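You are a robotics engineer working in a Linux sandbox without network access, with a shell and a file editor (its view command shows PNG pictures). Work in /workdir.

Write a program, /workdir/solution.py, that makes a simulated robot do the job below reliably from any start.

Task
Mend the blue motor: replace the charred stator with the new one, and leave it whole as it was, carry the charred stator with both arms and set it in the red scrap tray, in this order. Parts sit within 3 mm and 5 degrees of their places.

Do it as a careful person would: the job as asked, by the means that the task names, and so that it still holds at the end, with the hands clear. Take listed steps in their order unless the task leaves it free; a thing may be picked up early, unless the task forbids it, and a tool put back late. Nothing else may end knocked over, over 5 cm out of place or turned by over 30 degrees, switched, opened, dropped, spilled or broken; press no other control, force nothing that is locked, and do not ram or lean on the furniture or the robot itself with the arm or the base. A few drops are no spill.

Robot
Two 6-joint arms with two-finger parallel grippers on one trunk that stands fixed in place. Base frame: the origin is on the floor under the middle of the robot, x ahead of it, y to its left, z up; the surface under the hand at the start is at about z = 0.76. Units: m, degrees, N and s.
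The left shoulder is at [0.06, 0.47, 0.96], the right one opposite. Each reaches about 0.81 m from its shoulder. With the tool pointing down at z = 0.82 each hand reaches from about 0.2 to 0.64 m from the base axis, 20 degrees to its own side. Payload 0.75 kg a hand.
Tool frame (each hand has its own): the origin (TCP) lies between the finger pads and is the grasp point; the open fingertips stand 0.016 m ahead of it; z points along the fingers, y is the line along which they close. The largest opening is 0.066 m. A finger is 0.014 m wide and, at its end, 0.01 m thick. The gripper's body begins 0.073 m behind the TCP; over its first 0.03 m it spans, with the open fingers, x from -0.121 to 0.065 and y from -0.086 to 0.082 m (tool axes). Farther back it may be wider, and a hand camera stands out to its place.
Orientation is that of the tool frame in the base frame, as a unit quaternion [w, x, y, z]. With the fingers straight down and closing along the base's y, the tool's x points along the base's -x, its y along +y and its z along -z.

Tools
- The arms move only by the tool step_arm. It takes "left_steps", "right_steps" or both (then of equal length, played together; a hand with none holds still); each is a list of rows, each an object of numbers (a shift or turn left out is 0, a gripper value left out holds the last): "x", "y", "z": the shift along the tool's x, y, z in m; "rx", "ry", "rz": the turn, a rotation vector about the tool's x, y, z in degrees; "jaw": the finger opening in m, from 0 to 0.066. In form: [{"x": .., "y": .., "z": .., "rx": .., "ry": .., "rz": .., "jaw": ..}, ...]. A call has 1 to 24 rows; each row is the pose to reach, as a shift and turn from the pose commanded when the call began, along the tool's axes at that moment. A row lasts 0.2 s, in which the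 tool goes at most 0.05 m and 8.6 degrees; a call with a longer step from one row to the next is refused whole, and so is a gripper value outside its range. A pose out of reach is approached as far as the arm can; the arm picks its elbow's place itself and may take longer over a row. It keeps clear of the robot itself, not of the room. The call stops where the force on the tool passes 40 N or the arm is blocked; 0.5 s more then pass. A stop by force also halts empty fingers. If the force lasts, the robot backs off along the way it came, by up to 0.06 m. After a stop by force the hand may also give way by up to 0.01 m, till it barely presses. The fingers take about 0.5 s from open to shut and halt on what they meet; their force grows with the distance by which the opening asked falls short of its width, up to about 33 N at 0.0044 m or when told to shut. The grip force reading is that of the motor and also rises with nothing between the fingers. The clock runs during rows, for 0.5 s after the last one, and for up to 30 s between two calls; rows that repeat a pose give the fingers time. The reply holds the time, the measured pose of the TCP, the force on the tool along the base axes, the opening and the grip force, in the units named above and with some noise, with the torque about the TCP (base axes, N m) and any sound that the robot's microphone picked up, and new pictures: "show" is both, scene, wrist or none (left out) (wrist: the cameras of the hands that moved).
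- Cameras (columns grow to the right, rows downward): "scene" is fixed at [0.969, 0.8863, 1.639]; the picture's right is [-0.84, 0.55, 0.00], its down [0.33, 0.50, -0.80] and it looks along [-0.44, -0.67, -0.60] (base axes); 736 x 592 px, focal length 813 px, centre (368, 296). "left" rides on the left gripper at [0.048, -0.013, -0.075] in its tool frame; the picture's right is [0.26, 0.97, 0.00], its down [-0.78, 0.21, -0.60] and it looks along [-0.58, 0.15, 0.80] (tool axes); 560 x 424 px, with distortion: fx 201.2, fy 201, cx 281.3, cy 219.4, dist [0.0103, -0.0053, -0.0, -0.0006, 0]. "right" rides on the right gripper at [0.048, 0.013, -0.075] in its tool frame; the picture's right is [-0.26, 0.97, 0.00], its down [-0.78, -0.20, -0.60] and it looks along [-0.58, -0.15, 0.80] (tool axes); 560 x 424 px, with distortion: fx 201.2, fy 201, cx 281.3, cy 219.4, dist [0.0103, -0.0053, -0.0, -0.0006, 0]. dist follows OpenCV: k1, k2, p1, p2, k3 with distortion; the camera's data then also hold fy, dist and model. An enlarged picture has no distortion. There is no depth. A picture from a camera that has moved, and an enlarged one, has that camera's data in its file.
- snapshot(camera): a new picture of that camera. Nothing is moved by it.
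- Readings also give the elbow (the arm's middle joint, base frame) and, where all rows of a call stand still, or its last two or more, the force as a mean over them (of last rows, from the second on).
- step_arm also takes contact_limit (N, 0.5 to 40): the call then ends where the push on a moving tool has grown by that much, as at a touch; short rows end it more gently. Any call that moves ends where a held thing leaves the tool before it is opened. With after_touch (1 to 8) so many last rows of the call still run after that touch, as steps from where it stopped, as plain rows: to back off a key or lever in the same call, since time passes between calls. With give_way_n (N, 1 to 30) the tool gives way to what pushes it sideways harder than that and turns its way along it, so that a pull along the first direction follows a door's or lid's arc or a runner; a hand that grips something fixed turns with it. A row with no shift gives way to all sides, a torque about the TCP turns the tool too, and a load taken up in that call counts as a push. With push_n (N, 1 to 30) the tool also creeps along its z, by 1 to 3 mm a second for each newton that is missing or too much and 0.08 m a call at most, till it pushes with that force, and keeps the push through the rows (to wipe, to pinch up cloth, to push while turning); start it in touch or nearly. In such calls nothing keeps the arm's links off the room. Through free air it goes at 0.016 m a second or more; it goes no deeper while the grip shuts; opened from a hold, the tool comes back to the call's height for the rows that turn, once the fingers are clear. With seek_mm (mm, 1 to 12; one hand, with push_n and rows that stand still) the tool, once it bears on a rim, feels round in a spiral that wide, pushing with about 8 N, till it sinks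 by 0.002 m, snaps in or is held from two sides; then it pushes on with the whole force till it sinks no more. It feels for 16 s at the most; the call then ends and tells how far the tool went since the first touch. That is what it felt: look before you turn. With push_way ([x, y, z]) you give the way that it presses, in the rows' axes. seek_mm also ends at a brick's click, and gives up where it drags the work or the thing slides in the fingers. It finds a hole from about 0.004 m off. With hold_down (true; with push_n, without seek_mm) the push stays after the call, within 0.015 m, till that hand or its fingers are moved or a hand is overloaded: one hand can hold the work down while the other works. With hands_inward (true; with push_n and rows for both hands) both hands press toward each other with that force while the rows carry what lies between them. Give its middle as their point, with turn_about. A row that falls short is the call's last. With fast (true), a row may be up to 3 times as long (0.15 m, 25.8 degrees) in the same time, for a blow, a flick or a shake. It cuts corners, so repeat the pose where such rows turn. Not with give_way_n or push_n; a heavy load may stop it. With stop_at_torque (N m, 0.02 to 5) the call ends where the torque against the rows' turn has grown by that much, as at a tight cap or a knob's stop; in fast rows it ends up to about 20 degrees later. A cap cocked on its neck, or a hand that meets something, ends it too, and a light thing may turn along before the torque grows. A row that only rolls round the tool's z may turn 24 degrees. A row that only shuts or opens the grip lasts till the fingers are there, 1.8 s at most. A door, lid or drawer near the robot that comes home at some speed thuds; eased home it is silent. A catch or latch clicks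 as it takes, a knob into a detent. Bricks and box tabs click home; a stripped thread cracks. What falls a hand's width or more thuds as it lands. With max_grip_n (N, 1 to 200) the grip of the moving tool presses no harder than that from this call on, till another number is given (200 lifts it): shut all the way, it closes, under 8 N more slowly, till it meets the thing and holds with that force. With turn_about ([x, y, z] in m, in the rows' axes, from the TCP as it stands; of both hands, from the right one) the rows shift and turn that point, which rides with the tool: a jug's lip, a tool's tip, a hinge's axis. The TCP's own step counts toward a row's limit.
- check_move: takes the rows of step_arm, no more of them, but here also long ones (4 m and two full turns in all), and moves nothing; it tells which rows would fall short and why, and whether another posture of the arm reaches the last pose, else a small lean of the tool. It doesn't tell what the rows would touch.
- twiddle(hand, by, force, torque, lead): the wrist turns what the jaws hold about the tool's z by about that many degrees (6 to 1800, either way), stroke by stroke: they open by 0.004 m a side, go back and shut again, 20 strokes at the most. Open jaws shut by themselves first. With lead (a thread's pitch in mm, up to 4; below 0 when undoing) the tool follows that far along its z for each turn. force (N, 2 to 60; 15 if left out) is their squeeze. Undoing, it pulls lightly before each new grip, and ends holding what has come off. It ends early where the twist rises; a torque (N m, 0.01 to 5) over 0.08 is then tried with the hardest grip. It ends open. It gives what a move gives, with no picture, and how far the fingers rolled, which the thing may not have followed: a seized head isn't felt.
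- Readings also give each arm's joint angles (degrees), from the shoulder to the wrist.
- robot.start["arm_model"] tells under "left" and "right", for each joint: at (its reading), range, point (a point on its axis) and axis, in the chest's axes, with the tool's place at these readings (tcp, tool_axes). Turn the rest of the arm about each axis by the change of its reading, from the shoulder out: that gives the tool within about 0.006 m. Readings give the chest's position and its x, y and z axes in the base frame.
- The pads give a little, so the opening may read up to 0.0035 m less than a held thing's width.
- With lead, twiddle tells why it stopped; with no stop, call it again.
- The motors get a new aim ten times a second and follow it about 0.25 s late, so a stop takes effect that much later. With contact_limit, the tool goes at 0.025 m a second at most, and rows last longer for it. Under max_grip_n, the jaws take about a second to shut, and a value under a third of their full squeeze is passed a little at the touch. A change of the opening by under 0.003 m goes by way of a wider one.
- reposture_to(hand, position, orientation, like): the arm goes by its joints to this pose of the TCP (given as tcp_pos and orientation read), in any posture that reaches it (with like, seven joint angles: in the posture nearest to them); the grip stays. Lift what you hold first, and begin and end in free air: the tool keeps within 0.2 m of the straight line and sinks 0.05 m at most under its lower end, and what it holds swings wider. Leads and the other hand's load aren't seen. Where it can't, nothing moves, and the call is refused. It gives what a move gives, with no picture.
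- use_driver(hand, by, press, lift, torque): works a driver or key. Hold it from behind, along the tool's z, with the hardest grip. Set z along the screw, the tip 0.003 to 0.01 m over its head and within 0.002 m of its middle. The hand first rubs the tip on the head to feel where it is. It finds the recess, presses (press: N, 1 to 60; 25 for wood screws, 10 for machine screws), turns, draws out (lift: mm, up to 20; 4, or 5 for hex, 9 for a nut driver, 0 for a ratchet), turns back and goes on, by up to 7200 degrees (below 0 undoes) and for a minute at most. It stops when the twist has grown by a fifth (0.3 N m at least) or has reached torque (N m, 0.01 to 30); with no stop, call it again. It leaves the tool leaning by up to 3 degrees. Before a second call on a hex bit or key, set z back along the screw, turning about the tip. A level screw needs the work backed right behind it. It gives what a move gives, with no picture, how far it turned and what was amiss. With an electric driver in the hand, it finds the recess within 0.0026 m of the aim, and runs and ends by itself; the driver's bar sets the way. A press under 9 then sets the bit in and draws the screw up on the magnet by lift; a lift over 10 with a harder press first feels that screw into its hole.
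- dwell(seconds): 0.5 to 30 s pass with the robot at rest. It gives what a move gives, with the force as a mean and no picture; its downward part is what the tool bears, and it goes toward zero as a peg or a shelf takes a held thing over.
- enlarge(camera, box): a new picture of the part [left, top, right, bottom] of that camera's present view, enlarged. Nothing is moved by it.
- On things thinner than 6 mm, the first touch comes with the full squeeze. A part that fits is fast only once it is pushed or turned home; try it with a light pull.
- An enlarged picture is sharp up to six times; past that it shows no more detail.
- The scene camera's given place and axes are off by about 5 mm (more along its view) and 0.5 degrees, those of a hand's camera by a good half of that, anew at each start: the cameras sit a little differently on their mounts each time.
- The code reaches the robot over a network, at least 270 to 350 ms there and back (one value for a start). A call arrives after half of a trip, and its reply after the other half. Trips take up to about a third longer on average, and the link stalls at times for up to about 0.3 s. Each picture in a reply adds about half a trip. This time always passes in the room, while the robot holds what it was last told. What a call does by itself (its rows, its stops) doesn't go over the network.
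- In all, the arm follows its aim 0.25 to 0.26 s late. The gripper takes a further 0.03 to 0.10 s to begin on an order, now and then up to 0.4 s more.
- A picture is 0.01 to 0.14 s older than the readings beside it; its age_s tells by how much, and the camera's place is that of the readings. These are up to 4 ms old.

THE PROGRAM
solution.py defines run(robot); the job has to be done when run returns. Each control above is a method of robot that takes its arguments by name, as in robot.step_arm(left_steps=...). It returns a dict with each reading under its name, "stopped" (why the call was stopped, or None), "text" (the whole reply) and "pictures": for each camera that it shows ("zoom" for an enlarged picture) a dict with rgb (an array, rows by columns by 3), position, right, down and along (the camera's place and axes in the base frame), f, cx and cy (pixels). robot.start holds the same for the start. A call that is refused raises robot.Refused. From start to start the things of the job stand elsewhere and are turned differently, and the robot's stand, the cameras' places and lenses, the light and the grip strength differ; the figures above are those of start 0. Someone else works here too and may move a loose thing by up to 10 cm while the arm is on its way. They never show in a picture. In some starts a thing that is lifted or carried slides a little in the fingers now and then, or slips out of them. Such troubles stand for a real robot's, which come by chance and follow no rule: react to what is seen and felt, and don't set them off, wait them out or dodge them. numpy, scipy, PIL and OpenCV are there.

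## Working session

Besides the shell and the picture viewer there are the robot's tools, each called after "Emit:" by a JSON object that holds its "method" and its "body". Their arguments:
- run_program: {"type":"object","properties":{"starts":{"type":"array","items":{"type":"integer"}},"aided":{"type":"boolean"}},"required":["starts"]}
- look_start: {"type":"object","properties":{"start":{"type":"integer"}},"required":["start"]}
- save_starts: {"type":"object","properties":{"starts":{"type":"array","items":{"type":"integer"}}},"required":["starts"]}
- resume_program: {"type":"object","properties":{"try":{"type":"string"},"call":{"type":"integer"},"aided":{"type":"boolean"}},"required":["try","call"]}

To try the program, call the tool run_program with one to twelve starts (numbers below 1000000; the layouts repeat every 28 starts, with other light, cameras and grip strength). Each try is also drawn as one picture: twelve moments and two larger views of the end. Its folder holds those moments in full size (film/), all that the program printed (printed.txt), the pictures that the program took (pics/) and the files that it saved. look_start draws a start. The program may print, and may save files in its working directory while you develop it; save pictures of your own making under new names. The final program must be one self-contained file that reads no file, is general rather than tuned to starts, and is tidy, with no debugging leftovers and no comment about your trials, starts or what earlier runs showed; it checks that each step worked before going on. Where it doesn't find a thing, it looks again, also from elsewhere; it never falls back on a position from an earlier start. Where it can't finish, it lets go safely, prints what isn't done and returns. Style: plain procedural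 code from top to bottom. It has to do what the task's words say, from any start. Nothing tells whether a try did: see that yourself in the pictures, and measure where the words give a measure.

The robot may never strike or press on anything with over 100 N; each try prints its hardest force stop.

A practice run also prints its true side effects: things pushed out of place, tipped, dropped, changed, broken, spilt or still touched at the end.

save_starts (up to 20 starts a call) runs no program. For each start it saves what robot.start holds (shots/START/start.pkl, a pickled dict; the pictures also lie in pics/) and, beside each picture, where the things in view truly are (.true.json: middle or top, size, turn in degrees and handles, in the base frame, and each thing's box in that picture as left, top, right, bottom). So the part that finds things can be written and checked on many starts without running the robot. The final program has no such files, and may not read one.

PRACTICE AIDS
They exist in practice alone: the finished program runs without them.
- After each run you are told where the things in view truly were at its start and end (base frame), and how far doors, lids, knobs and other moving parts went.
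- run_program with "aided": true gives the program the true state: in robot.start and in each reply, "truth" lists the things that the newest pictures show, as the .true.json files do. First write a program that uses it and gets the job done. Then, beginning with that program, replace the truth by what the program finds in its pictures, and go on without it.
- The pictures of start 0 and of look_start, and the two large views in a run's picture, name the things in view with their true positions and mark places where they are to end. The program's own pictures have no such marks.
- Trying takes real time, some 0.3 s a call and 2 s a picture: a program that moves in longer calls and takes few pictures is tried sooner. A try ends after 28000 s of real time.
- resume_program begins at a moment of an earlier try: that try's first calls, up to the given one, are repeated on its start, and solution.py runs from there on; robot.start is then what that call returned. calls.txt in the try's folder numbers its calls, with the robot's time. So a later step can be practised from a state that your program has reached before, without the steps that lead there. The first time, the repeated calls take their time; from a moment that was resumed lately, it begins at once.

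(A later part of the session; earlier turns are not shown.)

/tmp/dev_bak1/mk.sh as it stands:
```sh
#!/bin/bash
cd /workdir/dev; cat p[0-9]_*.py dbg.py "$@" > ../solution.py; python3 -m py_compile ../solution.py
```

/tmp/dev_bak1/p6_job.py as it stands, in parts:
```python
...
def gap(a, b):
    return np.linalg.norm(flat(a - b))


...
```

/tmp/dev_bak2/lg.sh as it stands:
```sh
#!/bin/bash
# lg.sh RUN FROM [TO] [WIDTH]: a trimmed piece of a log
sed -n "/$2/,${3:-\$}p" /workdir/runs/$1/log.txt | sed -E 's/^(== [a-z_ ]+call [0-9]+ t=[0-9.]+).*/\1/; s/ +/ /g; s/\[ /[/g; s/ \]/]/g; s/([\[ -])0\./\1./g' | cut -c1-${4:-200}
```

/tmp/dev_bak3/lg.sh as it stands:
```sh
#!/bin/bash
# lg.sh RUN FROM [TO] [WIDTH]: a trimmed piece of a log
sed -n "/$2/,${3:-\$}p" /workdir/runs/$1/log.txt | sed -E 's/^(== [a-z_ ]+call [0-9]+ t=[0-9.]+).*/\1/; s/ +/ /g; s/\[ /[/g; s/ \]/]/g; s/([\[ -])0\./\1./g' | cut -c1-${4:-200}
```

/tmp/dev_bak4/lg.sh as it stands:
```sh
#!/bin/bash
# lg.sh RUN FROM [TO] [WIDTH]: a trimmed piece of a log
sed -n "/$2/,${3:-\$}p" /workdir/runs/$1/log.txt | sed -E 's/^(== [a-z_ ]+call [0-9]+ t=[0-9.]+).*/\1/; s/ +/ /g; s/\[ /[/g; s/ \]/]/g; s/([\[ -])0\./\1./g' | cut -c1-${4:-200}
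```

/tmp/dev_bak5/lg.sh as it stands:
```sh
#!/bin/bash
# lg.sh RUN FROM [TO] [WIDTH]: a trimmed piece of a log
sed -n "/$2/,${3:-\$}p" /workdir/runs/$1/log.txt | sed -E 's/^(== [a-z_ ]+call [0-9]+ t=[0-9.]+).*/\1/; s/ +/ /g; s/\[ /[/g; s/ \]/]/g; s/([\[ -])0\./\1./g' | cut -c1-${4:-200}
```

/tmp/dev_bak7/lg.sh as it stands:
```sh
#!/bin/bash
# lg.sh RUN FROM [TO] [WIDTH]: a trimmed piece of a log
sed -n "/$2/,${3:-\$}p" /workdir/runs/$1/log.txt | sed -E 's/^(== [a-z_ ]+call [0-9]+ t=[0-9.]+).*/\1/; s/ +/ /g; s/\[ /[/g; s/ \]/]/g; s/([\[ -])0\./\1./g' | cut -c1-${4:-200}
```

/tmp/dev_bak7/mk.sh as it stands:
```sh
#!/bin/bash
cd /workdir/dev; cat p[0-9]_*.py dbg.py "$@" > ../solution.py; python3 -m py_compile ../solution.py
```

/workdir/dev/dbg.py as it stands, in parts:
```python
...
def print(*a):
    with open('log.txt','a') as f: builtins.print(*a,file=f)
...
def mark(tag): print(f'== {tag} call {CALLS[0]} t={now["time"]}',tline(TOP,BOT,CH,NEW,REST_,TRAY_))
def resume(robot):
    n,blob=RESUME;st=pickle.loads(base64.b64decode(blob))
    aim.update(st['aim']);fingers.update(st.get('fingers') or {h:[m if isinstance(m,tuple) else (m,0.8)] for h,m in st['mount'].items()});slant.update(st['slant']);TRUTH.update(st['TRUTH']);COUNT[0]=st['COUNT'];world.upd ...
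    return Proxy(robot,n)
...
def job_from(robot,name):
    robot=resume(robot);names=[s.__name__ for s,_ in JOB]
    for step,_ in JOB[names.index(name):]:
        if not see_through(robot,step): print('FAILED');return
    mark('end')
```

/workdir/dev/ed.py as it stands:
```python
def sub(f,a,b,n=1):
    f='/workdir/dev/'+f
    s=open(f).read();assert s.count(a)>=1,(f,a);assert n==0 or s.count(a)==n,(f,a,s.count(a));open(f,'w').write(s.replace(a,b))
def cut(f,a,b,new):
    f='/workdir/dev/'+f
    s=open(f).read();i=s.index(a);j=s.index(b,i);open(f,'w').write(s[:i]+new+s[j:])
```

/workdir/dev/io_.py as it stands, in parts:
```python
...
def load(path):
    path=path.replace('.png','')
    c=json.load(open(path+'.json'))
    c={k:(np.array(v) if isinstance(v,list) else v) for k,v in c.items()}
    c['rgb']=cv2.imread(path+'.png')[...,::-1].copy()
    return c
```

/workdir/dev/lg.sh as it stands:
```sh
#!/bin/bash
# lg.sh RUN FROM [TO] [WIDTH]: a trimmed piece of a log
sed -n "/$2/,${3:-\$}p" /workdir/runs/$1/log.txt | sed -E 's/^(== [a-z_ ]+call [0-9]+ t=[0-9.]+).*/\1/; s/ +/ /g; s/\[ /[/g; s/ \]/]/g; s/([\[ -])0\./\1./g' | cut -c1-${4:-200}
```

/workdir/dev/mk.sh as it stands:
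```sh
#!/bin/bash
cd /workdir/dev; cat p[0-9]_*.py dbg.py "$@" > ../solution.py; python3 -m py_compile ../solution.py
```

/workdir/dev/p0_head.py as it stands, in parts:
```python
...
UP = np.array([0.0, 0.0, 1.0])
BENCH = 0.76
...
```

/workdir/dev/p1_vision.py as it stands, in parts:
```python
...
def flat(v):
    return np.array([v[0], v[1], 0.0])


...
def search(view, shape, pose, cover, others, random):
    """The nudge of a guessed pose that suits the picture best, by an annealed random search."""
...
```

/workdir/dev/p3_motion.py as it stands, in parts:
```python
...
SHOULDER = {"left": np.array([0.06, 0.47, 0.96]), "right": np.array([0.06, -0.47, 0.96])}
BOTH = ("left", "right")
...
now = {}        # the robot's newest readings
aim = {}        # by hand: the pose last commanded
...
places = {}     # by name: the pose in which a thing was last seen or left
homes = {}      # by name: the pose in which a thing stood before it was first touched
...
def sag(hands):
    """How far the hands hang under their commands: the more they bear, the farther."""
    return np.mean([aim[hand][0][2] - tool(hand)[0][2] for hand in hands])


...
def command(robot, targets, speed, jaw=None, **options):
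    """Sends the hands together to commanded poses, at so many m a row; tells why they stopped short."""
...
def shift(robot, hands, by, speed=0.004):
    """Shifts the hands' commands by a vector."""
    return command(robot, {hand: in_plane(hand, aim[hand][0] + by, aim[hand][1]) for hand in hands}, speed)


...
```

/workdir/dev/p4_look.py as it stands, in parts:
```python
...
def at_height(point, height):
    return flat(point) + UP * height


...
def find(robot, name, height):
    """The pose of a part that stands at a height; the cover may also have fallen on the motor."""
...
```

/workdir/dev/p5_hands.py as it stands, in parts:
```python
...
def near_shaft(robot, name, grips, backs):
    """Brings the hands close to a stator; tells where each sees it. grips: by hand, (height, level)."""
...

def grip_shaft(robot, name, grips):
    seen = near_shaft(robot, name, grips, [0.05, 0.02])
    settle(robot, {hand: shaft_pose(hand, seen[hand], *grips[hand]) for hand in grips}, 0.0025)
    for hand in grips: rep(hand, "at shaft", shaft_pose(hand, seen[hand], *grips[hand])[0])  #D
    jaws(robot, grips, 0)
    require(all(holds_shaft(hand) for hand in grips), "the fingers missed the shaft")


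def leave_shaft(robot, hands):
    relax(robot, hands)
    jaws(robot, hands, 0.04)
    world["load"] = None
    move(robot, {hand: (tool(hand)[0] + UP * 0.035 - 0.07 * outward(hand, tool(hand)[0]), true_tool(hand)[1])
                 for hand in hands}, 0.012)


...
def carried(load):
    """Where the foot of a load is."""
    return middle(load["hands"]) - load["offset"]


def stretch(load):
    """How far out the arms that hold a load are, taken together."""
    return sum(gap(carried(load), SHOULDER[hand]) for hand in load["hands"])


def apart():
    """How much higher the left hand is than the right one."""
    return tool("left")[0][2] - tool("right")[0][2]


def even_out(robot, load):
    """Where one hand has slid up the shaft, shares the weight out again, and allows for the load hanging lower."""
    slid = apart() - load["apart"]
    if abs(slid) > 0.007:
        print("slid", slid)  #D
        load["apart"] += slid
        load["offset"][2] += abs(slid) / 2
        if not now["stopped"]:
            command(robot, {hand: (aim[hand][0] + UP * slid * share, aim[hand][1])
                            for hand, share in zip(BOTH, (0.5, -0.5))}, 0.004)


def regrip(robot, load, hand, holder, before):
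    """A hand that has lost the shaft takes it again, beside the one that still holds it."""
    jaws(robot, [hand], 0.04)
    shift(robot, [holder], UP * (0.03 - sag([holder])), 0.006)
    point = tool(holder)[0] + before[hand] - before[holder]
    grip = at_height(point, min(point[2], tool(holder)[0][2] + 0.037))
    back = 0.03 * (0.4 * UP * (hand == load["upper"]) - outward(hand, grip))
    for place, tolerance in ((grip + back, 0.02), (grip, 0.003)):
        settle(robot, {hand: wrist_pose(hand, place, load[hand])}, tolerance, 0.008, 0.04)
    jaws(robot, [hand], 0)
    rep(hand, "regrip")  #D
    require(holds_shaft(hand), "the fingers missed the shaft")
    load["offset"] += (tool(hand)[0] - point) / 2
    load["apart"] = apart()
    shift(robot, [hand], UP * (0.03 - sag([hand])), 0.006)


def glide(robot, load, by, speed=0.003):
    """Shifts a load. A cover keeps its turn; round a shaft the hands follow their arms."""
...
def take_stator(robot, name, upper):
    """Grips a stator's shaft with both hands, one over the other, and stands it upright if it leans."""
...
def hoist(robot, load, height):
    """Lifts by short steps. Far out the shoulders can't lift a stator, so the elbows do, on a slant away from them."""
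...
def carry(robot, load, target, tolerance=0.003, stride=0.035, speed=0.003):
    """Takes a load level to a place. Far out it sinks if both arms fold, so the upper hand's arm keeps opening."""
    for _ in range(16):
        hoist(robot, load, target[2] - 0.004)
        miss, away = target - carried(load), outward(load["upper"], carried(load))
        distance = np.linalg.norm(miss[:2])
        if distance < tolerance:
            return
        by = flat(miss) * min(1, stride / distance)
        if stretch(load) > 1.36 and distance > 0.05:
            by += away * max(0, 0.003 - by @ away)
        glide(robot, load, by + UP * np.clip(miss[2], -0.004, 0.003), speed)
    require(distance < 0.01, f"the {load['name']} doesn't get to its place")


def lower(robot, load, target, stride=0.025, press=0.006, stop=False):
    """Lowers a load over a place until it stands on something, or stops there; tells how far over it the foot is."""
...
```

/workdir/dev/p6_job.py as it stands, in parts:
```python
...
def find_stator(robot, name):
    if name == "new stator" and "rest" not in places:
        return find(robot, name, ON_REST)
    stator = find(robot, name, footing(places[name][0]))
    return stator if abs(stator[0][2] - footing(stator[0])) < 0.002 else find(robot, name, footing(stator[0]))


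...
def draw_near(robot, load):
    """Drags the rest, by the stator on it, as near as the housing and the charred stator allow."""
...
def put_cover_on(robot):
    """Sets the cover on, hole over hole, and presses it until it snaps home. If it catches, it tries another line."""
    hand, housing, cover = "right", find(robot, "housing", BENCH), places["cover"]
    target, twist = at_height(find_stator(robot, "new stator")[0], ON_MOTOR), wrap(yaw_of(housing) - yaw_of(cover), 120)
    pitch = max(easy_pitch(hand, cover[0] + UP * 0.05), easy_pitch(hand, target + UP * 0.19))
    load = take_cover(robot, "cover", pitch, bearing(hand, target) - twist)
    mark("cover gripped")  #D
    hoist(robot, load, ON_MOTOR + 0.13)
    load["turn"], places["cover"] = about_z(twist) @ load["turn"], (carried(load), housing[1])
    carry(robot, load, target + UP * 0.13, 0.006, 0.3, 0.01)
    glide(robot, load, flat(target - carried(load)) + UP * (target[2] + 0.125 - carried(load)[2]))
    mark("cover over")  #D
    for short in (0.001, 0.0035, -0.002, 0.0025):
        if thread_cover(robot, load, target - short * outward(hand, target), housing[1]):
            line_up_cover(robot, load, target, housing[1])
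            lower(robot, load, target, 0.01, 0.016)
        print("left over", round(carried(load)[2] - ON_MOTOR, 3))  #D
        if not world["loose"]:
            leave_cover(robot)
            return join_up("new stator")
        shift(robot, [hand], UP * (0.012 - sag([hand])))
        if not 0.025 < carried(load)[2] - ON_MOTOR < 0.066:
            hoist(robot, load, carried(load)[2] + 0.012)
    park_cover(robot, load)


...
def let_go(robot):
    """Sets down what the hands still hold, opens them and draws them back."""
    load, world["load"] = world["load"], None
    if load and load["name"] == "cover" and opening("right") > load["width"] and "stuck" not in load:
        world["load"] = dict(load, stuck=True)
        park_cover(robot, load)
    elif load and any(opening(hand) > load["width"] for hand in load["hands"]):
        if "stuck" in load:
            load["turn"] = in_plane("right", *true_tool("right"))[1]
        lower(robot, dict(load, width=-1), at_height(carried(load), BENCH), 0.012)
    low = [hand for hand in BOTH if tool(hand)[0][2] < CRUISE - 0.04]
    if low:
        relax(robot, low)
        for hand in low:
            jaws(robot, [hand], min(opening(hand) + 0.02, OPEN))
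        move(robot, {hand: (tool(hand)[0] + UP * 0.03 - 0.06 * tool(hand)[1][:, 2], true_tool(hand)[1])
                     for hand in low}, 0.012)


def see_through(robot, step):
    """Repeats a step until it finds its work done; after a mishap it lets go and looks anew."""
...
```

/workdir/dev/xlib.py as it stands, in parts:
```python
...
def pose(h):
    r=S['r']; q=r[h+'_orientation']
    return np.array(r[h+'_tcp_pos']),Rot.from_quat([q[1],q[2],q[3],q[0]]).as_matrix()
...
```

```bash
cd /workdir; dev/lg.sh 053_start128 "== put_in_new" "" 215 | grep -vE "fingers |^down| V " | head -60; echo; dev/lg.sh 052_start128 "== put_in_new" "/== over/" 215 | grep -vE "fingers |^down| V " | head -30
```

```text
== put_in_new call 161 t=279.4
 FOUND housing [.524 -.125 .76] y-107.0 t0.1 T bott [.52 -.119 .76] y-108 t0
 FOUND new stator [.631 .0251 .781] y-73.1 t0.2 T new [.63 .032 .7805] y-74 t0
at shaft l t=305.9 p=[.6316 .0294 .9036] a=[-58 1 1] F=[0 0 1] o=0.0405 lag=[2 -1 13] w=14 [.6305 .0278 .9052]
at shaft r t=305.9 p=[.6405 .0164 .8591] a=[-75 0 0] F=[7 6 -5] o=0.0404 lag=[5 4 40] w=-11 [.6425 .0164 .8661]
 FOUND gripped new stator [.6313 .0258 .781] y-73.1 t0.3 T new [.63 .033 .7805] y-73 t1
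== gripped call 181 t=307.2
draw near [.6314 .0257 .781] [.6174 .0157 .781]
 g 182 [.6239 .017 .7809] l F[8 -8 5] lag[1 1 12] o14.5 r F[18 14 -2] lag[2 5 36] o14.4 T new [.624 .025 .7815] y-75 t1 | bott [.52 -.119 .76] y-108 t0
 g 183 [.6212 .0161 .781] l F[8 -6 3] lag[-1 1 11] o14.5 r F[17 13 -2] lag[0 5 36] o14.4 T new [.621 .024 .7815] y-75 t1 | bott [.52 -.119 .76] y-108 t0
 g 184 [.6178 .0179 .781] l F[-7 4 -6] lag[5 -4 34] o14.5 r F[14 11 -8] lag[7 2 58] o14.4 T new [.617 .024 .7815] y-74 t1 | bott [.52 -.119 .76] y-108 t0
 g 185 [.6221 .0146 .7878] l F[-11 8 -3] lag[7 -4 29] o14.5 r F[13 11 -12] lag[8 1 53] o14.4 T new [.622 .022 .7875] y-75 t1 | bott [.52 -.119 .76] y-108 t0
 g 186 [.6257 .011 .7888] l F[-13 10 -4] lag[8 -3 35] o14.5 r F[4 5 -11] lag[9 1 60] o14.4 T new [.625 .018 .7885] y-75 t1 | bott [.52 -.119 .76] y-108 t0
 g 187 [.6286 .0093 .7923] l F[-13 11 -5] lag[7 -3 32] o14.5 r F[4 3 -10] lag[8 2 57] o14.4 T new [.628 .017 .7925] y-75 t1 | bott [.52 -.119 .76] y-108 t0
 g 188 [.6302 .0089 .7958] l F[-13 10 -7] lag[6 -2 32] o14.5 r F[3 4 -10] lag[8 2 57] o14.4 T new [.63 .016 .7955] y-75 t0 | bott [.52 -.119 .76] y-108 t0
 g 189 [.6314 .0086 .7984] l F[-15 11 -7] lag[6 -3 33] o14.5 r F[4 4 -11] lag[8 1 58] o14.4 T new [.631 .016 .7985] y-76 t0 | bott [.52 -.119 .76] y-108 t0
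 g 190 [.633 .0074 .8019] l F[-14 10 -7] lag[5 -3 32] o14.5 r F[5 5 -10] lag[7 2 57] o14.4 T new [.633 .015 .8015] y-76 t0 | bott [.52 -.119 .76] y-108 t0
 g 191 [.6339 .0065 .8024] l F[-15 11 -7] lag[5 -3 35] o14.5 r F[9 8 -12] lag[7 1 60] o14.4 T new [.634 .014 .8025] y-76 t0 | bott [.52 -.119 .76] y-108 t0
 g 192 [.634 .0063 .8029] l F[-9 7 -6] lag[5 -4 35] o14.5 r F[10 8 -12] lag[7 1 60] o14.4 T new [.634 .013 .8025] y-76 t1 | bott [.52 -.119 .76] y-108 t0
 g 193 [.6345 .0061 .8033] l F[-12 9 -6] lag[5 -4 35] o14.5 r F[11 10 -13] lag[7 1 60] o14.4 T new [.634 .013 .8035] y-76 t1 | bott [.52 -.119 .76] y-108 t0
 g 194 [.6351 .0053 .8053] l F[-10 9 -6] lag[5 -4 33] o14.5 r F[14 11 -11] lag[7 1 58] o14.4 T new [.635 .013 .8055] y-76 t1 | bott [.52 -.119 .76] y-108 t0
 g 195 [.6355 .005 .8062] l F[-15 12 -7] lag[5 -4 35] o14.5 r F[12 10 -12] lag[6 1 59] o14.4 T new [.636 .012 .8055] y-76 t1 | bott [.52 -.119 .76] y-108 t0
 g 196 [.6356 .0046 .8068] l F[-14 11 -7] lag[4 -4 35] o14.5 r F[8 6 -12] lag[7 1 60] o14.4 T new [.635 .012 .8065] y-75 t1 | bott [.52 -.119 .76] y-108 t0
 g 197 [.6361 .0044 .8078] l F[-13 10 -5] lag[4 -4 35] o14.5 r F[14 11 -12] lag[6 1 59] o14.4 T new [.636 .012 .8075] y-76 t0 | bott [.52 -.119 .76] y-108 t0
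 g 198 [.6363 .0042 .8084] l F[-4 4 -6] lag[4 -4 35] o14.5 r F[11 8 -12] lag[6 1 60] o14.4 T new [.636 .011 .8085] y-76 t1 | bott [.52 -.119 .76] y-108 t0
 g 199 [.6365 .0038 .8088] l F[-11 9 -6] lag[4 -4 35] o14.5 r F[17 14 -12] lag[6 1 60] o14.4 T new [.636 .011 .8085] y-76 t1 | bott [.52 -.119 .76] y-108 t0
Trouble: the new stator doesn't come up
 g 200 [.6383 .0017 .8116] l F[3 -3 1] lag[3 -2 20] o14.5 r F[8 6 -9] lag[4 3 45] o14.4 T new [.639 .009 .8115] y-76 t1 | bott [.52 -.119 .76] y-108 t0
 g 201 [.6375 .002 .8086] l F[2 -2 2] lag[2 -1 11] o14.5 r F[-4 -2 -6] lag[4 4 36] o14.4 T new [.637 .009 .8085] y-76 t0 | bott [.52 -.119 .76] y-108 t0
 g 202 [.6352 .0029 .795] l F[-8 7 1] lag[3 0 13] o14.5 r F[-8 -6 -5] lag[6 4 38] o14.4 T new [.634 .011 .7945] y-75 t1 | bott [.52 -.119 .76] y-108 t0
 g 203 [.6371 .0025 .79] l F[-4 3 4] lag[2 0 6] o14.5 r F[-10 -8 -1] lag[5 5 31] o14.4 T new [.636 .01 .7895] y-76 t0 | bott [.52 -.119 .76] y-108 t0
 g 204 [.6395 .0027 .7896] l F[-2 2 8] lag[0 1 -6] o14.5 r F[-11 -9 4] lag[2 6 19] o14.4 T new [.638 .011 .7895] y-76 t0 | bott [.52 -.119 .76] y-108 t0
 g 205 [.6407 .0042 .7897] l F[-1 1 13] lag[-4 0 -18] o14.5 r F[-8 -8 6] lag[-2 5 7] o14.4 T new [.639 .012 .7895] y-76 t1 | bott [.52 -.119 .76] y-108 t0
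 g 206 [.6414 .0043 .7893] l F[-8 6 16] lag[-7 0 -29] o14.5 r F[-11 -10 10] lag[-5 5 -5] o14.4 T new [.64 .012 .7895] y-76 t1 | bott [.52 -.119 .76] y-108 t0
== put_in_new call 210 t=352.1
 FOUND housing [.5238 -.1251 .76] y-107.0 t0.1 T bott [.52 -.119 .76] y-108 t0
 FOUND new stator [.6101 -.0194 .781] y-79.5 t0.2 T new [.612 -.006 .7895] y-80 t0
 FOUND new stator [.6035 -.0309 .76] y-79.3 t3.1 T new [.612 -.006 .7895] y-80 t0
at shaft l t=396.3 p=[.6125 -.0102 .9145] a=[-60 -1 0] F=[-2 2 3] o=0.0393 lag=[2 -2 13] w=9 [.6108 -.0097 .9128]
at shaft r t=396.3 p=[.6335 -.0133 .8642] a=[-76 -1 0] F=[-8 -7 3] o=0.0405 lag=[3 4 13] w=-19 [.6342 -.0143 .8649]
 FOUND gripped new stator [.6035 -.0309 .76] y-79.3 t3.1 T new [.614 -.005 .7895] y-79 t1
Trouble: the new stator has been moved
== put_in_new call 240 t=406.8
 FOUND housing [.5236 -.1252 .76] y-107.0 t0.1 T bott [.52 -.119 .76] y-108 t0
 FOUND new stator [.6046 -.0347 .76] y-80.5 t0.0 T new [.614 -.006 .7895] y-80 t0
at shaft l t=461.7 p=[.6109 -.0069 .9054] a=[-59 1 1] F=[-2 2 -3] o=0.0396 lag=[1 -3 27] w=7 [.6112 -.0088 .9119]
at shaft r t=461.7 p=[.6358 -.0163 .864] a=[-76 0 0] F=[4 4 1] o=0.0406 lag=[0 3 14] w=-24 [.6369 -.0176 .8664]
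 FOUND gripped new stator [.6064 -.0312 .76] y-80.5 t0.1 T new [.616 -.002 .7895] y-82 t1
== gripped call 268 t=463.0
 g 269 [.6049 -.031 .7607] l F[-6 5 -8] lag[3 -10 48] o14.6 r F[9 9 -8] lag[8 -2 35] o14.4 T new [.614 -.003 .7905] y-82 t2 | bott [.52 -.119 .76] y-108 t0
 g 270 [.6091 -.0349 .7716] l F[-9 8 -9] lag[4 -9 44] o14.6 r F[3 3 -3] lag[7 -2 30] o14.4 T new [.619 -.006 .8015] y-82 t2 | bott [.52 -.119 .76] y-108 t0
 g 271 [.6136 -.0374 .7821] l F[-14 12 -10] lag[3 -9 44] o14.6 r F[-1 0 -3] lag[7 -2 31] o14.4 T new [.623 -.009 .8115] y-83 t1 | bott [.52 -.119 .76] y-108 t0
 g 272 [.6175 -.0411 .7922] l F[-15 13 -11] lag[2 -9 45] o14.5 r F[1 2 -3] lag[7 -2 31] o14.4 T new [.627 -.013 .8215] y-83 t1 | bott [.52 -.119 .76] y-108 t0
 g 273 [.6224 -.045 .8017] l F[-16 15 -11] lag[1 -8 45] o14.5 r F[1 0 -3] lag[6 -2 31] o14.4 T new [.632 -.016 .8315] y-84 t1 | bott [.52 -.119 .76] y-108 t0
 g 274 [.6266 -.0484 .8108] l F[-18 16 -11] lag[-1 -8 46] o14.5 r F[0 0 -3] lag[4 -1 32] o14.4 T new [.636 -.02 .8405] y-84 t1 | bott [.52 -.119 .76] y-108 t0
 g 275 [.6295 -.0515 .8203] l F[-17 17 -11] lag[-2 -8 45] o14.5 r F[4 3 -4] lag[3 -1 32] o14.4 T new [.639 -.023 .8495] y-84 t1 | bott [.52 -.119 .76] y-108 t0
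 g 276 [.6325 -.0552 .8249] l F[-18 17 -12] lag[-3 -7 47] o14.5 r F[2 2 -2] lag[3 0 33] o14.4 T new [.642 -.027 .8545] y-84 t1 | bott [.52 -.119 .76] y-108 t0
 g 277 [.6129 -.0816 .8261] l F[-16 15 -10] lag[-4 -8 44] o14.5 r F[9 7 -4] lag[2 0 31] o14.4 T new [.622 -.053 .8555] y-86 t1 | bott [.52 -.119 .76] y-108 t0
 g 278 [.5929 -.1088 .8257] l F[-13 13 -9] lag[-5 -7 43] o14.5 r F[7 5 -5] lag[1 2 29] o14.4 T new [.602 -.08 .8545] y-86 t1 | bott [.52 -.119 .76] y-108 t0
 g 279 [.5733 -.1349 .8064] l F[8 -8 -8] lag[-5 -6 65] o14.5 r F[7 2 -13] lag[-1 7 42] o14.4 T new [.583 -.108 .8405] y-87 t2 | bott [.52 -.119 .76] y-108 t0

== put_in_new call 169 t=295.8
 FOUND housing [.5209 -.126 .76] y-106.5 t0.1 T bott [.518 -.12 .76] y-107 t0
 FOUND new stator [.6255 .02 .781] y-72.3 t0.2 T new [.625 .027 .7805] y-73 t0
at shaft l t=321.0 p=[.6287 .0217 .9056] a=[-59 1 1] F=[-7 5 3] o=0.0403 lag=[4 -2 14] w=14 [.6279 .0218 .9049]
at shaft r t=321.0 p=[.6382 .0116 .8657] a=[-76 0 0] F=[-4 -4 2] o=0.0395 lag=[1 5 16] w=-13 [.6375 .0117 .866]
 FOUND gripped new stator [.6259 .0206 .781] y-72.3 t0.4 T new [.625 .028 .7805] y-73 t1
== gripped call 186 t=322.3
draw near [.626 .0205 .781] [.612 .0105 .781]
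 g 187 [.6195 .0127 .7809] l F[8 -7 -1] lag[1 -1 23] o14.5 r F[16 12 -4] lag[-2 4 26] o14.3 T new [.619 .021 .7805] y-74 t1 | bott [.518 -.12 .76] y-107 t0
 g 188 [.6138 .0099 .781] l F[12 -8 1] lag[2 0 22] o14.5 r F[14 12 -4] lag[-1 6 25] o14.3 T new [.614 .018 .7805] y-74 t1 | bott [.518 -.12 .76] y-107 t0
 g 189 [.6109 .011 .782] l F[-7 5 -9] lag[8 -3 44] o14.5 r F[13 12 -12] lag[5 2 46] o14.3 T new [.611 .018 .7815] y-74 t0 | bott [.517 -.121 .76] y-107 t0
 g 190 [.6159 .0077 .7905] l F[-12 12 -6] lag[8 -4 38] o14.5 r F[3 4 -6] lag[6 2 41] o14.3 T new [.616 .015 .7905] y-74 t0 | bott [.517 -.121 .76] y-107 t0
 g 191 [.6212 .0041 .7993] l F[-15 12 -8] lag[7 -4 38] o14.5 r F[3 3 -7] lag[5 2 40] o14.3 T new [.621 .011 .7995] y-74 t1 | bott [.517 -.121 .76] y-107 t0
 g 192 [.625 .0012 .8074] l F[-16 13 -9] lag[5 -3 38] o14.5 r F[0 1 -6] lag[5 3 41] o14.3 T new [.624 .008 .8075] y-75 t1 | bott [.517 -.121 .76] y-107 t0
 g 193 [.6281 -.0012 .8163] l F[-17 12 -9] lag[5 -3 38] o14.5 r F[4 2 -6] lag[4 2 41] o14.3 T new [.628 .006 .8165] y-75 t1 | bott [.517 -.121 .76] y-107 t0
 g 194 [.6309 -.004 .8242] l F[-16 13 -10] lag[5 -3 39] o14.5 r F[1 0 -6] lag[4 2 42] o14.3 T new [.631 .003 .8235] y-75 t0 | bott [.517 -.121 .76] y-107 t0
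 g 195 [.6138 -.0327 .8271] l F[-16 15 -8] lag[2 -4 35] o14.5 r F[10 7 -7] lag[1 3 38] o14.3 T new [.614 -.025 .8265] y-78 t0 | bott [.517 -.121 .76] y-107 t0
 g 196 [.5923 -.0618 .8252] l F[-15 15 -8] lag[2 -3 34] o14.5 r F[10 7 -7] lag[1 4 37] o14.2 T new [.592 -.054 .8245] y-81 t0 | bott [.517 -.121 .76] y-107 t0
 g 197 [.5698 -.0887 .8254] l F[-16 16 -8] lag[2 -3 33] o14.5 r F[9 6 -9] lag[1 4 36] o14.2 T new [.57 -.081 .8245] y-83 t0 | bott [.517 -.121 .76] y-107 t0
 g 198 [.5464 -.1151 .826] l F[-10 12 -6] lag[1 -2 31] o14.5 r F[8 6 -10] lag[1 5 34] o14.2 T new [.546 -.107 .8255] y-85 t1 | bott [.517 -.121 .76] y-107 t0
 g 199 [.5197 -.1294 .8142] l F[11 -16 -4] lag[3 1 41] o14.5 r F[9 6 -17] lag[2 9 43] o14.2 T new [.519 -.121 .8135] y-87 t1 | bott [.517 -.121 .76] y-107 t0
 g 200 [.5218 -.1305 .8302] l F[-13 18 -7] lag[4 -1 31] o14.5 r F[6 4 -10] lag[2 6 33] o14.2 T new [.522 -.122 .8295] y-88 t1 | bott [.517 -.121 .76] y-107 t0
 g 201 [.5208 -.1297 .8271] l F[11 -16 1] lag[4 2 30] o14.5 r F[0 -1 -10] lag[2 10 32] o14.2 T new [.521 -.122 .8265] y-87 t1 | bott [.517 -.121 .76] y-107 t0
 g 202 [.5194 -.1276 .8266] l F[9 -13 -1] lag[5 4 27] o14.5 r F[-4 -4 -7] lag[4 12 30] o14.2 T new [.519 -.119 .8265] y-87 t1 | bott [.517 -.121 .76] y-107 t0
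== over call 202 t=357.4
== put_in_new call 222 t=388.9
 FOUND housing [.5241 -.1224 .76] y-105.5 t0.2 T bott [.521 -.116 .76] y-106 t0
 FOUND new stator [.5245 -.1225 .765] y-86.3 t0.2 T new [.521 -.116 .7645] y-87 t0
== turn_new call 228 t=398.6
 FOUND housing [.5242 -.1224 .76] y-105.5 t0.1 T bott [.521 -.116 .76] y-106 t0
```

```bash
cd /workdir; python3 - <<'E'
import glob,re,numpy as np
np.set_printoptions(precision=1,suppress=True,linewidth=200)
V=lambda s:np.array(s.split(),float)
Z=[];D=[];G=[]
for r in sorted(glob.glob('runs/05[23]_*')):
    L=open(r+'/log.txt').read().split('\n');t=[];d=[]
    for l in L:
        m=re.match(r'at shaft (\w) .*lag=\[(.*?)\] w=\S+ \[(.*?)\]',l)
        if m: t.append(V(m[3])[2]);d.append(V(m[2])[2]);t=t[-2:];d=d[-2:]
        m=re.search(r'FOUND gripped \w+ stator.*T \w+ +\[(.*?)\]',l)
        if m: Z.append((np.mean(t)-(0.127+0.086)/2+0.0016-V(m[1])[2])*1000);D.append(d[0]-d[1])
        m=re.match(r'  g \d+ .* l F.*?lag\[(.*?)\].* r F.*?lag\[(.*?)\]',l)
        if m: G.append(V(m[1])[2]-V(m[2])[2])
print('foot z err',np.percentile(Z,[0,5,25,50,75,95,100]),len(Z));print('lag diff at grip',np.percentile(D,[0,5,25,50,75,95,100]));print('lag diff in glides',np.percentile(G,[0,1,5,25,50,75,95,99,100]))
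E
dev/lg.sh 053_start128 "g 277" "/g 300/" 200 | grep -vE "fingers |^down| V " | cut -c1-150 | head -24
```

```text
foot z err [-6.  -5.   2.7  4.9  7.1 10.  12. ] 101
lag diff at grip [-27. -11.  -3.  -1.   1.   4.  13.]
lag diff in glides [-25. -24.  -6.  -2.   1.   4.  11.  19.  25.]
 g 277 [.6129 -.0816 .8261] l F[-16 15 -10] lag[-4 -8 44] o14.5 r F[9 7 -4] lag[2 0 31] o14.4 T new [.622 -.053 .8555] y-86 t1 | bott [.52 -.119 .76] 
 g 278 [.5929 -.1088 .8257] l F[-13 13 -9] lag[-5 -7 43] o14.5 r F[7 5 -5] lag[1 2 29] o14.4 T new [.602 -.08 .8545] y-86 t1 | bott [.52 -.119 .76] y-
 g 279 [.5733 -.1349 .8064] l F[8 -8 -8] lag[-5 -6 65] o14.5 r F[7 2 -13] lag[-1 7 42] o14.4 T new [.583 -.108 .8405] y-87 t2 | bott [.52 -.119 .76] y
slid -.008999999999999897
 TEXT 490.2 left hand out of reach, approached as far as the arm can: row 2 (row 2: the arm is stretched; short by .004 m and 1.0 degrees)
 g 281 [.5731 -.135 .8251] l F[-3 6 -1] lag[-3 -6 25] o14.4 r F[4 2 -8] lag[2 3 33] o14.4 T new [.583 -.106 .8525] y-87 t1 | bott [.52 -.119 .76] y-10
Trouble: the arms don't reach that far with the new stator
 g 282 [.5714 -.1345 .822] l F[-3 4 0] lag[-2 -7 16] o14.4 r F[-2 -2 -6] lag[4 2 25] o14.3 T new [.581 -.106 .8485] y-86 t0 | bott [.52 -.119 .76] y-1
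slid .023699999999999943
 TEXT 493.1 left hand out of reach, approached as far as the arm can: row 1 (row 1: joint 2 at its end (1 is at the shoulder); short by .005 m and .0 
 g 284 [.5704 -.1347 .7832] l F[14 -13 -3] lag[0 -7 38] o14.4 r F[-4 -4 -7] lag[7 2 29] o14.3 T new [.58 -.106 .8285] y-86 t1 | bott [.52 -.119 .76] y
slid -.014200000000000101
 g 286 [.5716 -.1364 .7738] l F[2 -3 -1] lag[1 -5 22] o14.4 r F[-5 -3 -5] lag[7 3 27] o14.4 T new [.582 -.107 .8265] y-86 t1 | bott [.52 -.119 .76] y-
 g 287 [.572 -.134 .7634] l F[-4 4 -1] lag[1 -6 22] o14.4 r F[-8 -6 -4] lag[8 2 27] o14.3 T new [.581 -.105 .8155] y-86 t0 | bott [.52 -.119 .76] y-10
 g 288 [.5725 -.1348 .7568] l F[4 -4 0] lag[2 -6 22] o14.4 r F[-6 -4 -4] lag[8 2 27] o14.3 T new [.582 -.106 .8095] y-85 t1 | bott [.52 -.119 .76] y-1
 g 289 [.5734 -.1344 .7532] l F[2 -1 1] lag[1 -7 20] o14.4 r F[-7 -4 -1] lag[7 2 25] o14.3 T new [.583 -.105 .8055] y-85 t0 | bott [.52 -.119 .76] y-1
 g 290 [.574 -.1348 .753] l F[0 0 2] lag[1 -7 14] o14.4 r F[-6 -4 1] lag[6 2 19] o14.3 T new [.583 -.106 .8055] y-86 t0 | bott [.52 -.119 .76] y-108 t
 g 291 [.5748 -.1351 .7527] l F[-7 8 4] lag[-1 -7 9] o14.4 r F[-6 -4 2] lag[5 2 13] o14.3 T new [.584 -.106 .8045] y-85 t0 | bott [.52 -.119 .76] y-10
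 g 292 [.5756 -.135 .7514] l F[-7 10 4] lag[-3 -7 4] o14.4 r F[-4 -3 2] lag[3 2 8] o14.3 T new [.585 -.105 .8035] y-86 t1 | bott [.521 -.119 .762] y-1
 g 293 [.5755 -.135 .75] l F[6 -5 7] lag[-4 -7 -1] o14.4 r F[-2 -1 4] lag[1 2 4] o14.3 T new [.585 -.105 .8025] y-85 t1 | bott [.522 -.119 .764] y-107
 g 294 [.574 -.1324 .7403] l F[0 2 5] lag[-6 -10 3] o14.4 r F[-7 -5 4] lag[3 0 7] o14.4 T new [.582 -.104 .7925] y-83 t4 | bott [.522 -.119 .764] y-10
 g 295 [.5745 -.134 .7402] l F[4 -1 8] lag[-7 -10 -3] o14.5 r F[-4 -4 7] lag[1 -1 1] o14.4 T new [.582 -.105 .7935] y-84 t3 | bott [.524 -.119 .762] y
 g 296 [.5748 -.135 .7403] l F[-9 12 10] lag[-8 -9 -9] o14.5 r F[-5 -4 10] lag[0 -1 -5] o14.4 T new [.582 -.105 .7935] y-84 t3 | bott [.524 -.119 .762
== put_in_new call 300 t=520.1
```

```bash
cd /workdir/dev; cp -r /workdir/dev /tmp/dev_bak8; cat > /tmp/e.py <<'E'
from ed import *
cut('p5_hands.py','def even_out','def regrip','''def even_out(robot, load):
    """Shares a stator's weight between the hands. Where one of them has slid up the shaft, the load hangs lower."""
    slid, uneven = apart() - load["apart"], sag(["left"]) - sag(["right"])
    if abs(slid) > 0.007:
        print("slid", slid)  #D
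        load["apart"] += slid
        load["offset"][2] += abs(slid) / 2
    if abs(uneven) > 0.01 and not now["stopped"]:
        print("uneven", round(uneven, 3))  #D
        command(robot, {hand: (aim[hand][0] + UP * uneven * share, aim[hand][1])
                        for hand, share in zip(BOTH, (-0.5, 0.5))}, 0.004)


''')
sub('p5_hands.py','''def grip_shaft(robot, name, grips):
    seen = near_shaft(robot, name, grips, [0.05, 0.02])
''','''def grip_shaft(robot, name, grips):
    """Grips a stator's shaft where the hands see it; they also tell if it stands on something unforeseen."""
    seen = near_shaft(robot, name, grips, [0.05, 0.02])
    foot = np.mean([pose[0] for pose in seen.values()], 0)
    if abs(foot[2] - places[name][0][2]) > 0.014:
        print("   ADOPT", foot, places[name][0])  #D
        places[name] = foot, places[name][1]
''')
sub('p5_hands.py','''        if stretch(load) > 1.36 and distance > 0.05:
''','''        if stretch(load) > 1.36 and distance > 0.05 and gap(carried(load), SHOULDER[load["upper"]]) < 0.77:
''')
sub('p6_job.py','(0.001, 0.0035, -0.002, 0.0025)','(0.001, -0.002, 0.0035, -0.004)')
sub('p6_job.py','''        lower(robot, dict(load, width=-1), at_height(carried(load), BENCH), 0.012)
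''','''        seats = [places[name][0] for name in ("housing", "rest") if name in places]
        place = next((seat for seat in seats if gap(seat, carried(load)) < 0.035), carried(load))
        lower(robot, dict(load, width=-1), at_height(place, BENCH), 0.012)
''')
E
PYTHONPATH=. python3 /tmp/e.py; cat res.py; cat > e22.py <<'E'
def run(robot):
    job_from(robot,FROM)
E
grep -E "^== " ../runs/053_start128/log.txt | cut -c1-40 | head -20
```

```text
import sys,pickle,base64
run,n=sys.argv[1],int(sys.argv[2]);f=open(f'/workdir/runs/{run}/states.pkl','rb');S={}
while True:
    try: k,b=pickle.load(f);S[k]=b
    except EOFError: break
open('/workdir/solution.py','a').write(f'\nRESUME=({n},{base64.b64encode(S[n])!r})\n')
== get_bearings call 0 t=0.0 top  [ 0.58
== clear_tray call 21 t=28.5 top  [ 0.58
== clear_tray call 37 t=51.8 top  [ 0.58
== push_rest_back call 40 t=57.2 top  [ 
== push_rest_back call 59 t=89.8 top  [ 
== open_motor call 62 t=94.3 top  [ 0.58
== pop call 83 t=132.8 top  [ 0.523 -0.1
== open_motor call 108 t=178.3 top  [ 0.
== take_out_charred call 112 t=183.2 top
== gripped call 127 t=210.5 top  [ 0.598
== take_out_charred call 156 t=270.0 top
== put_in_new call 161 t=279.4 top  [ 0.
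== gripped call 181 t=307.2 top  [ 0.598
== put_in_new call 210 t=352.1 top  [ 0.
== put_in_new call 240 t=406.8 top  [ 0.
== gripped call 268 t=463.0 top  [ 0.598
== put_in_new call 300 t=520.1 top  [ 0.
== gripped call 324 t=561.2 top  [ 0.598
== put_in_new call 364 t=625.5 top  [ 0.
== put_in_new call 392 t=676.8 top  [ 0.
```

```bash
cd /workdir/dev; cat > e22.py <<'E'
def run(robot):
    robot=resume(robot);tries=[0]
    def trial(robot):
        tries[0]+=1
        if tries[0]>2: return True
        find(robot,'housing',BENCH);stator=find_stator(robot,'new stator')
        load=take_stator(robot,'new stator','left');homes.setdefault('rest',stator)
        shift(robot,['right'],UP*0.025);mark('gripped')
        if 'rest' not in places:
            draw_near(robot,load);places['rest']=at_height(carried(load),BENCH),stator[1]
        hoist(robot,load,0.808)
        if tries[0]==1: raise RuntimeError('test')
        p=places['rest'][0]+[-0.003,-0.028,0]
        glide(robot,load,flat(p-carried(load)));lower(robot,load,at_height(p,0.79));leave_shaft(robot,BOTH)
    see_through(robot,trial)
    for step in (put_in_new,turn_new,close_motor): print('RESULT',see_through(robot,step))
    mark('end')
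E
./mk.sh e22.py; python3 res.py 053_start128 161; sed -n 155,165p ../runs/053_start128/calls.txt; head -3 ../runs/053_start128/calls.txt
```

```text
155 267.6 s step_arm
156 270.0 s step_arm
157 272.0 s step_arm
158 274.1 s reposture_to
159 276.5 s step_arm
160 279.4 s reposture_to
161 279.8 s enlarge
162 280.8 s enlarge
163 281.9 s enlarge
164 285.0 s reposture_to
165 287.8 s reposture_to
1 1.8 s reposture_to
2 3.2 s step_arm
3 5.5 s reposture_to
```

Emit:
{"method": "resume_program", "body": {"try": "053_start128", "call": 161, "aided": true}}

```text
start 128: the program ran to its end; ended at 1096 s after 477 calls; force stops 2, the hardest at 40 N; side effects: none; picture: runs/054_start128/film.png
truly, at the start (base frame, m): blue fan bottom cover middle [0.585, -0.268, 0.778], turned -109.0 degrees; new stator middle [0.571, -0.017, 0.853], turned -76.0 degrees; blue fan top cover middle [0.585, -0.268, 0.818], turned -109.0 degrees; charred stator middle [0.585, -0.268, 0.837], turned -109.0 degrees; scrap top [0.615, 0.275, 0.764], turned -92.0 degrees; stator rest middle [0.571, -0.017, 0.775], turned -76.0 degrees; red scrap tray middle [0.615, 0.275, 0.777], turned -92.0 degrees
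truly, at the end (base frame, m): blue fan bottom cover middle [0.525, -0.109, 0.778], turned -108.0 degrees; new stator middle [0.525, -0.108, 0.837], turned -108.0 degrees; blue fan rotor ring middle [0.525, -0.109, 0.793], turned -108.0 degrees; blue fan top cover middle [0.525, -0.109, 0.818], turned -107.0 degrees; charred stator middle [0.511, 0.123, 0.832], turned -94.0 degrees; scrap top [0.615, 0.31, 0.764], turned -91.0 degrees; red scrap tray middle [0.615, 0.31, 0.777], turned -91.0 degrees
truly, parts that move: tare key slides from 0 (shut) to 2 (open) mm: -0 at the start, -0 to -0 on the way, -0 at the end; turn counter turns from 0 (shut) to 360 (open) degrees: 0 at the start, 0 to 0 on the way, 0 at the end; combination pliers handle turns from 0 (shut) to 32 (open) degrees: 0 at the start, 0 to 0 on the way, 0 at the end
```

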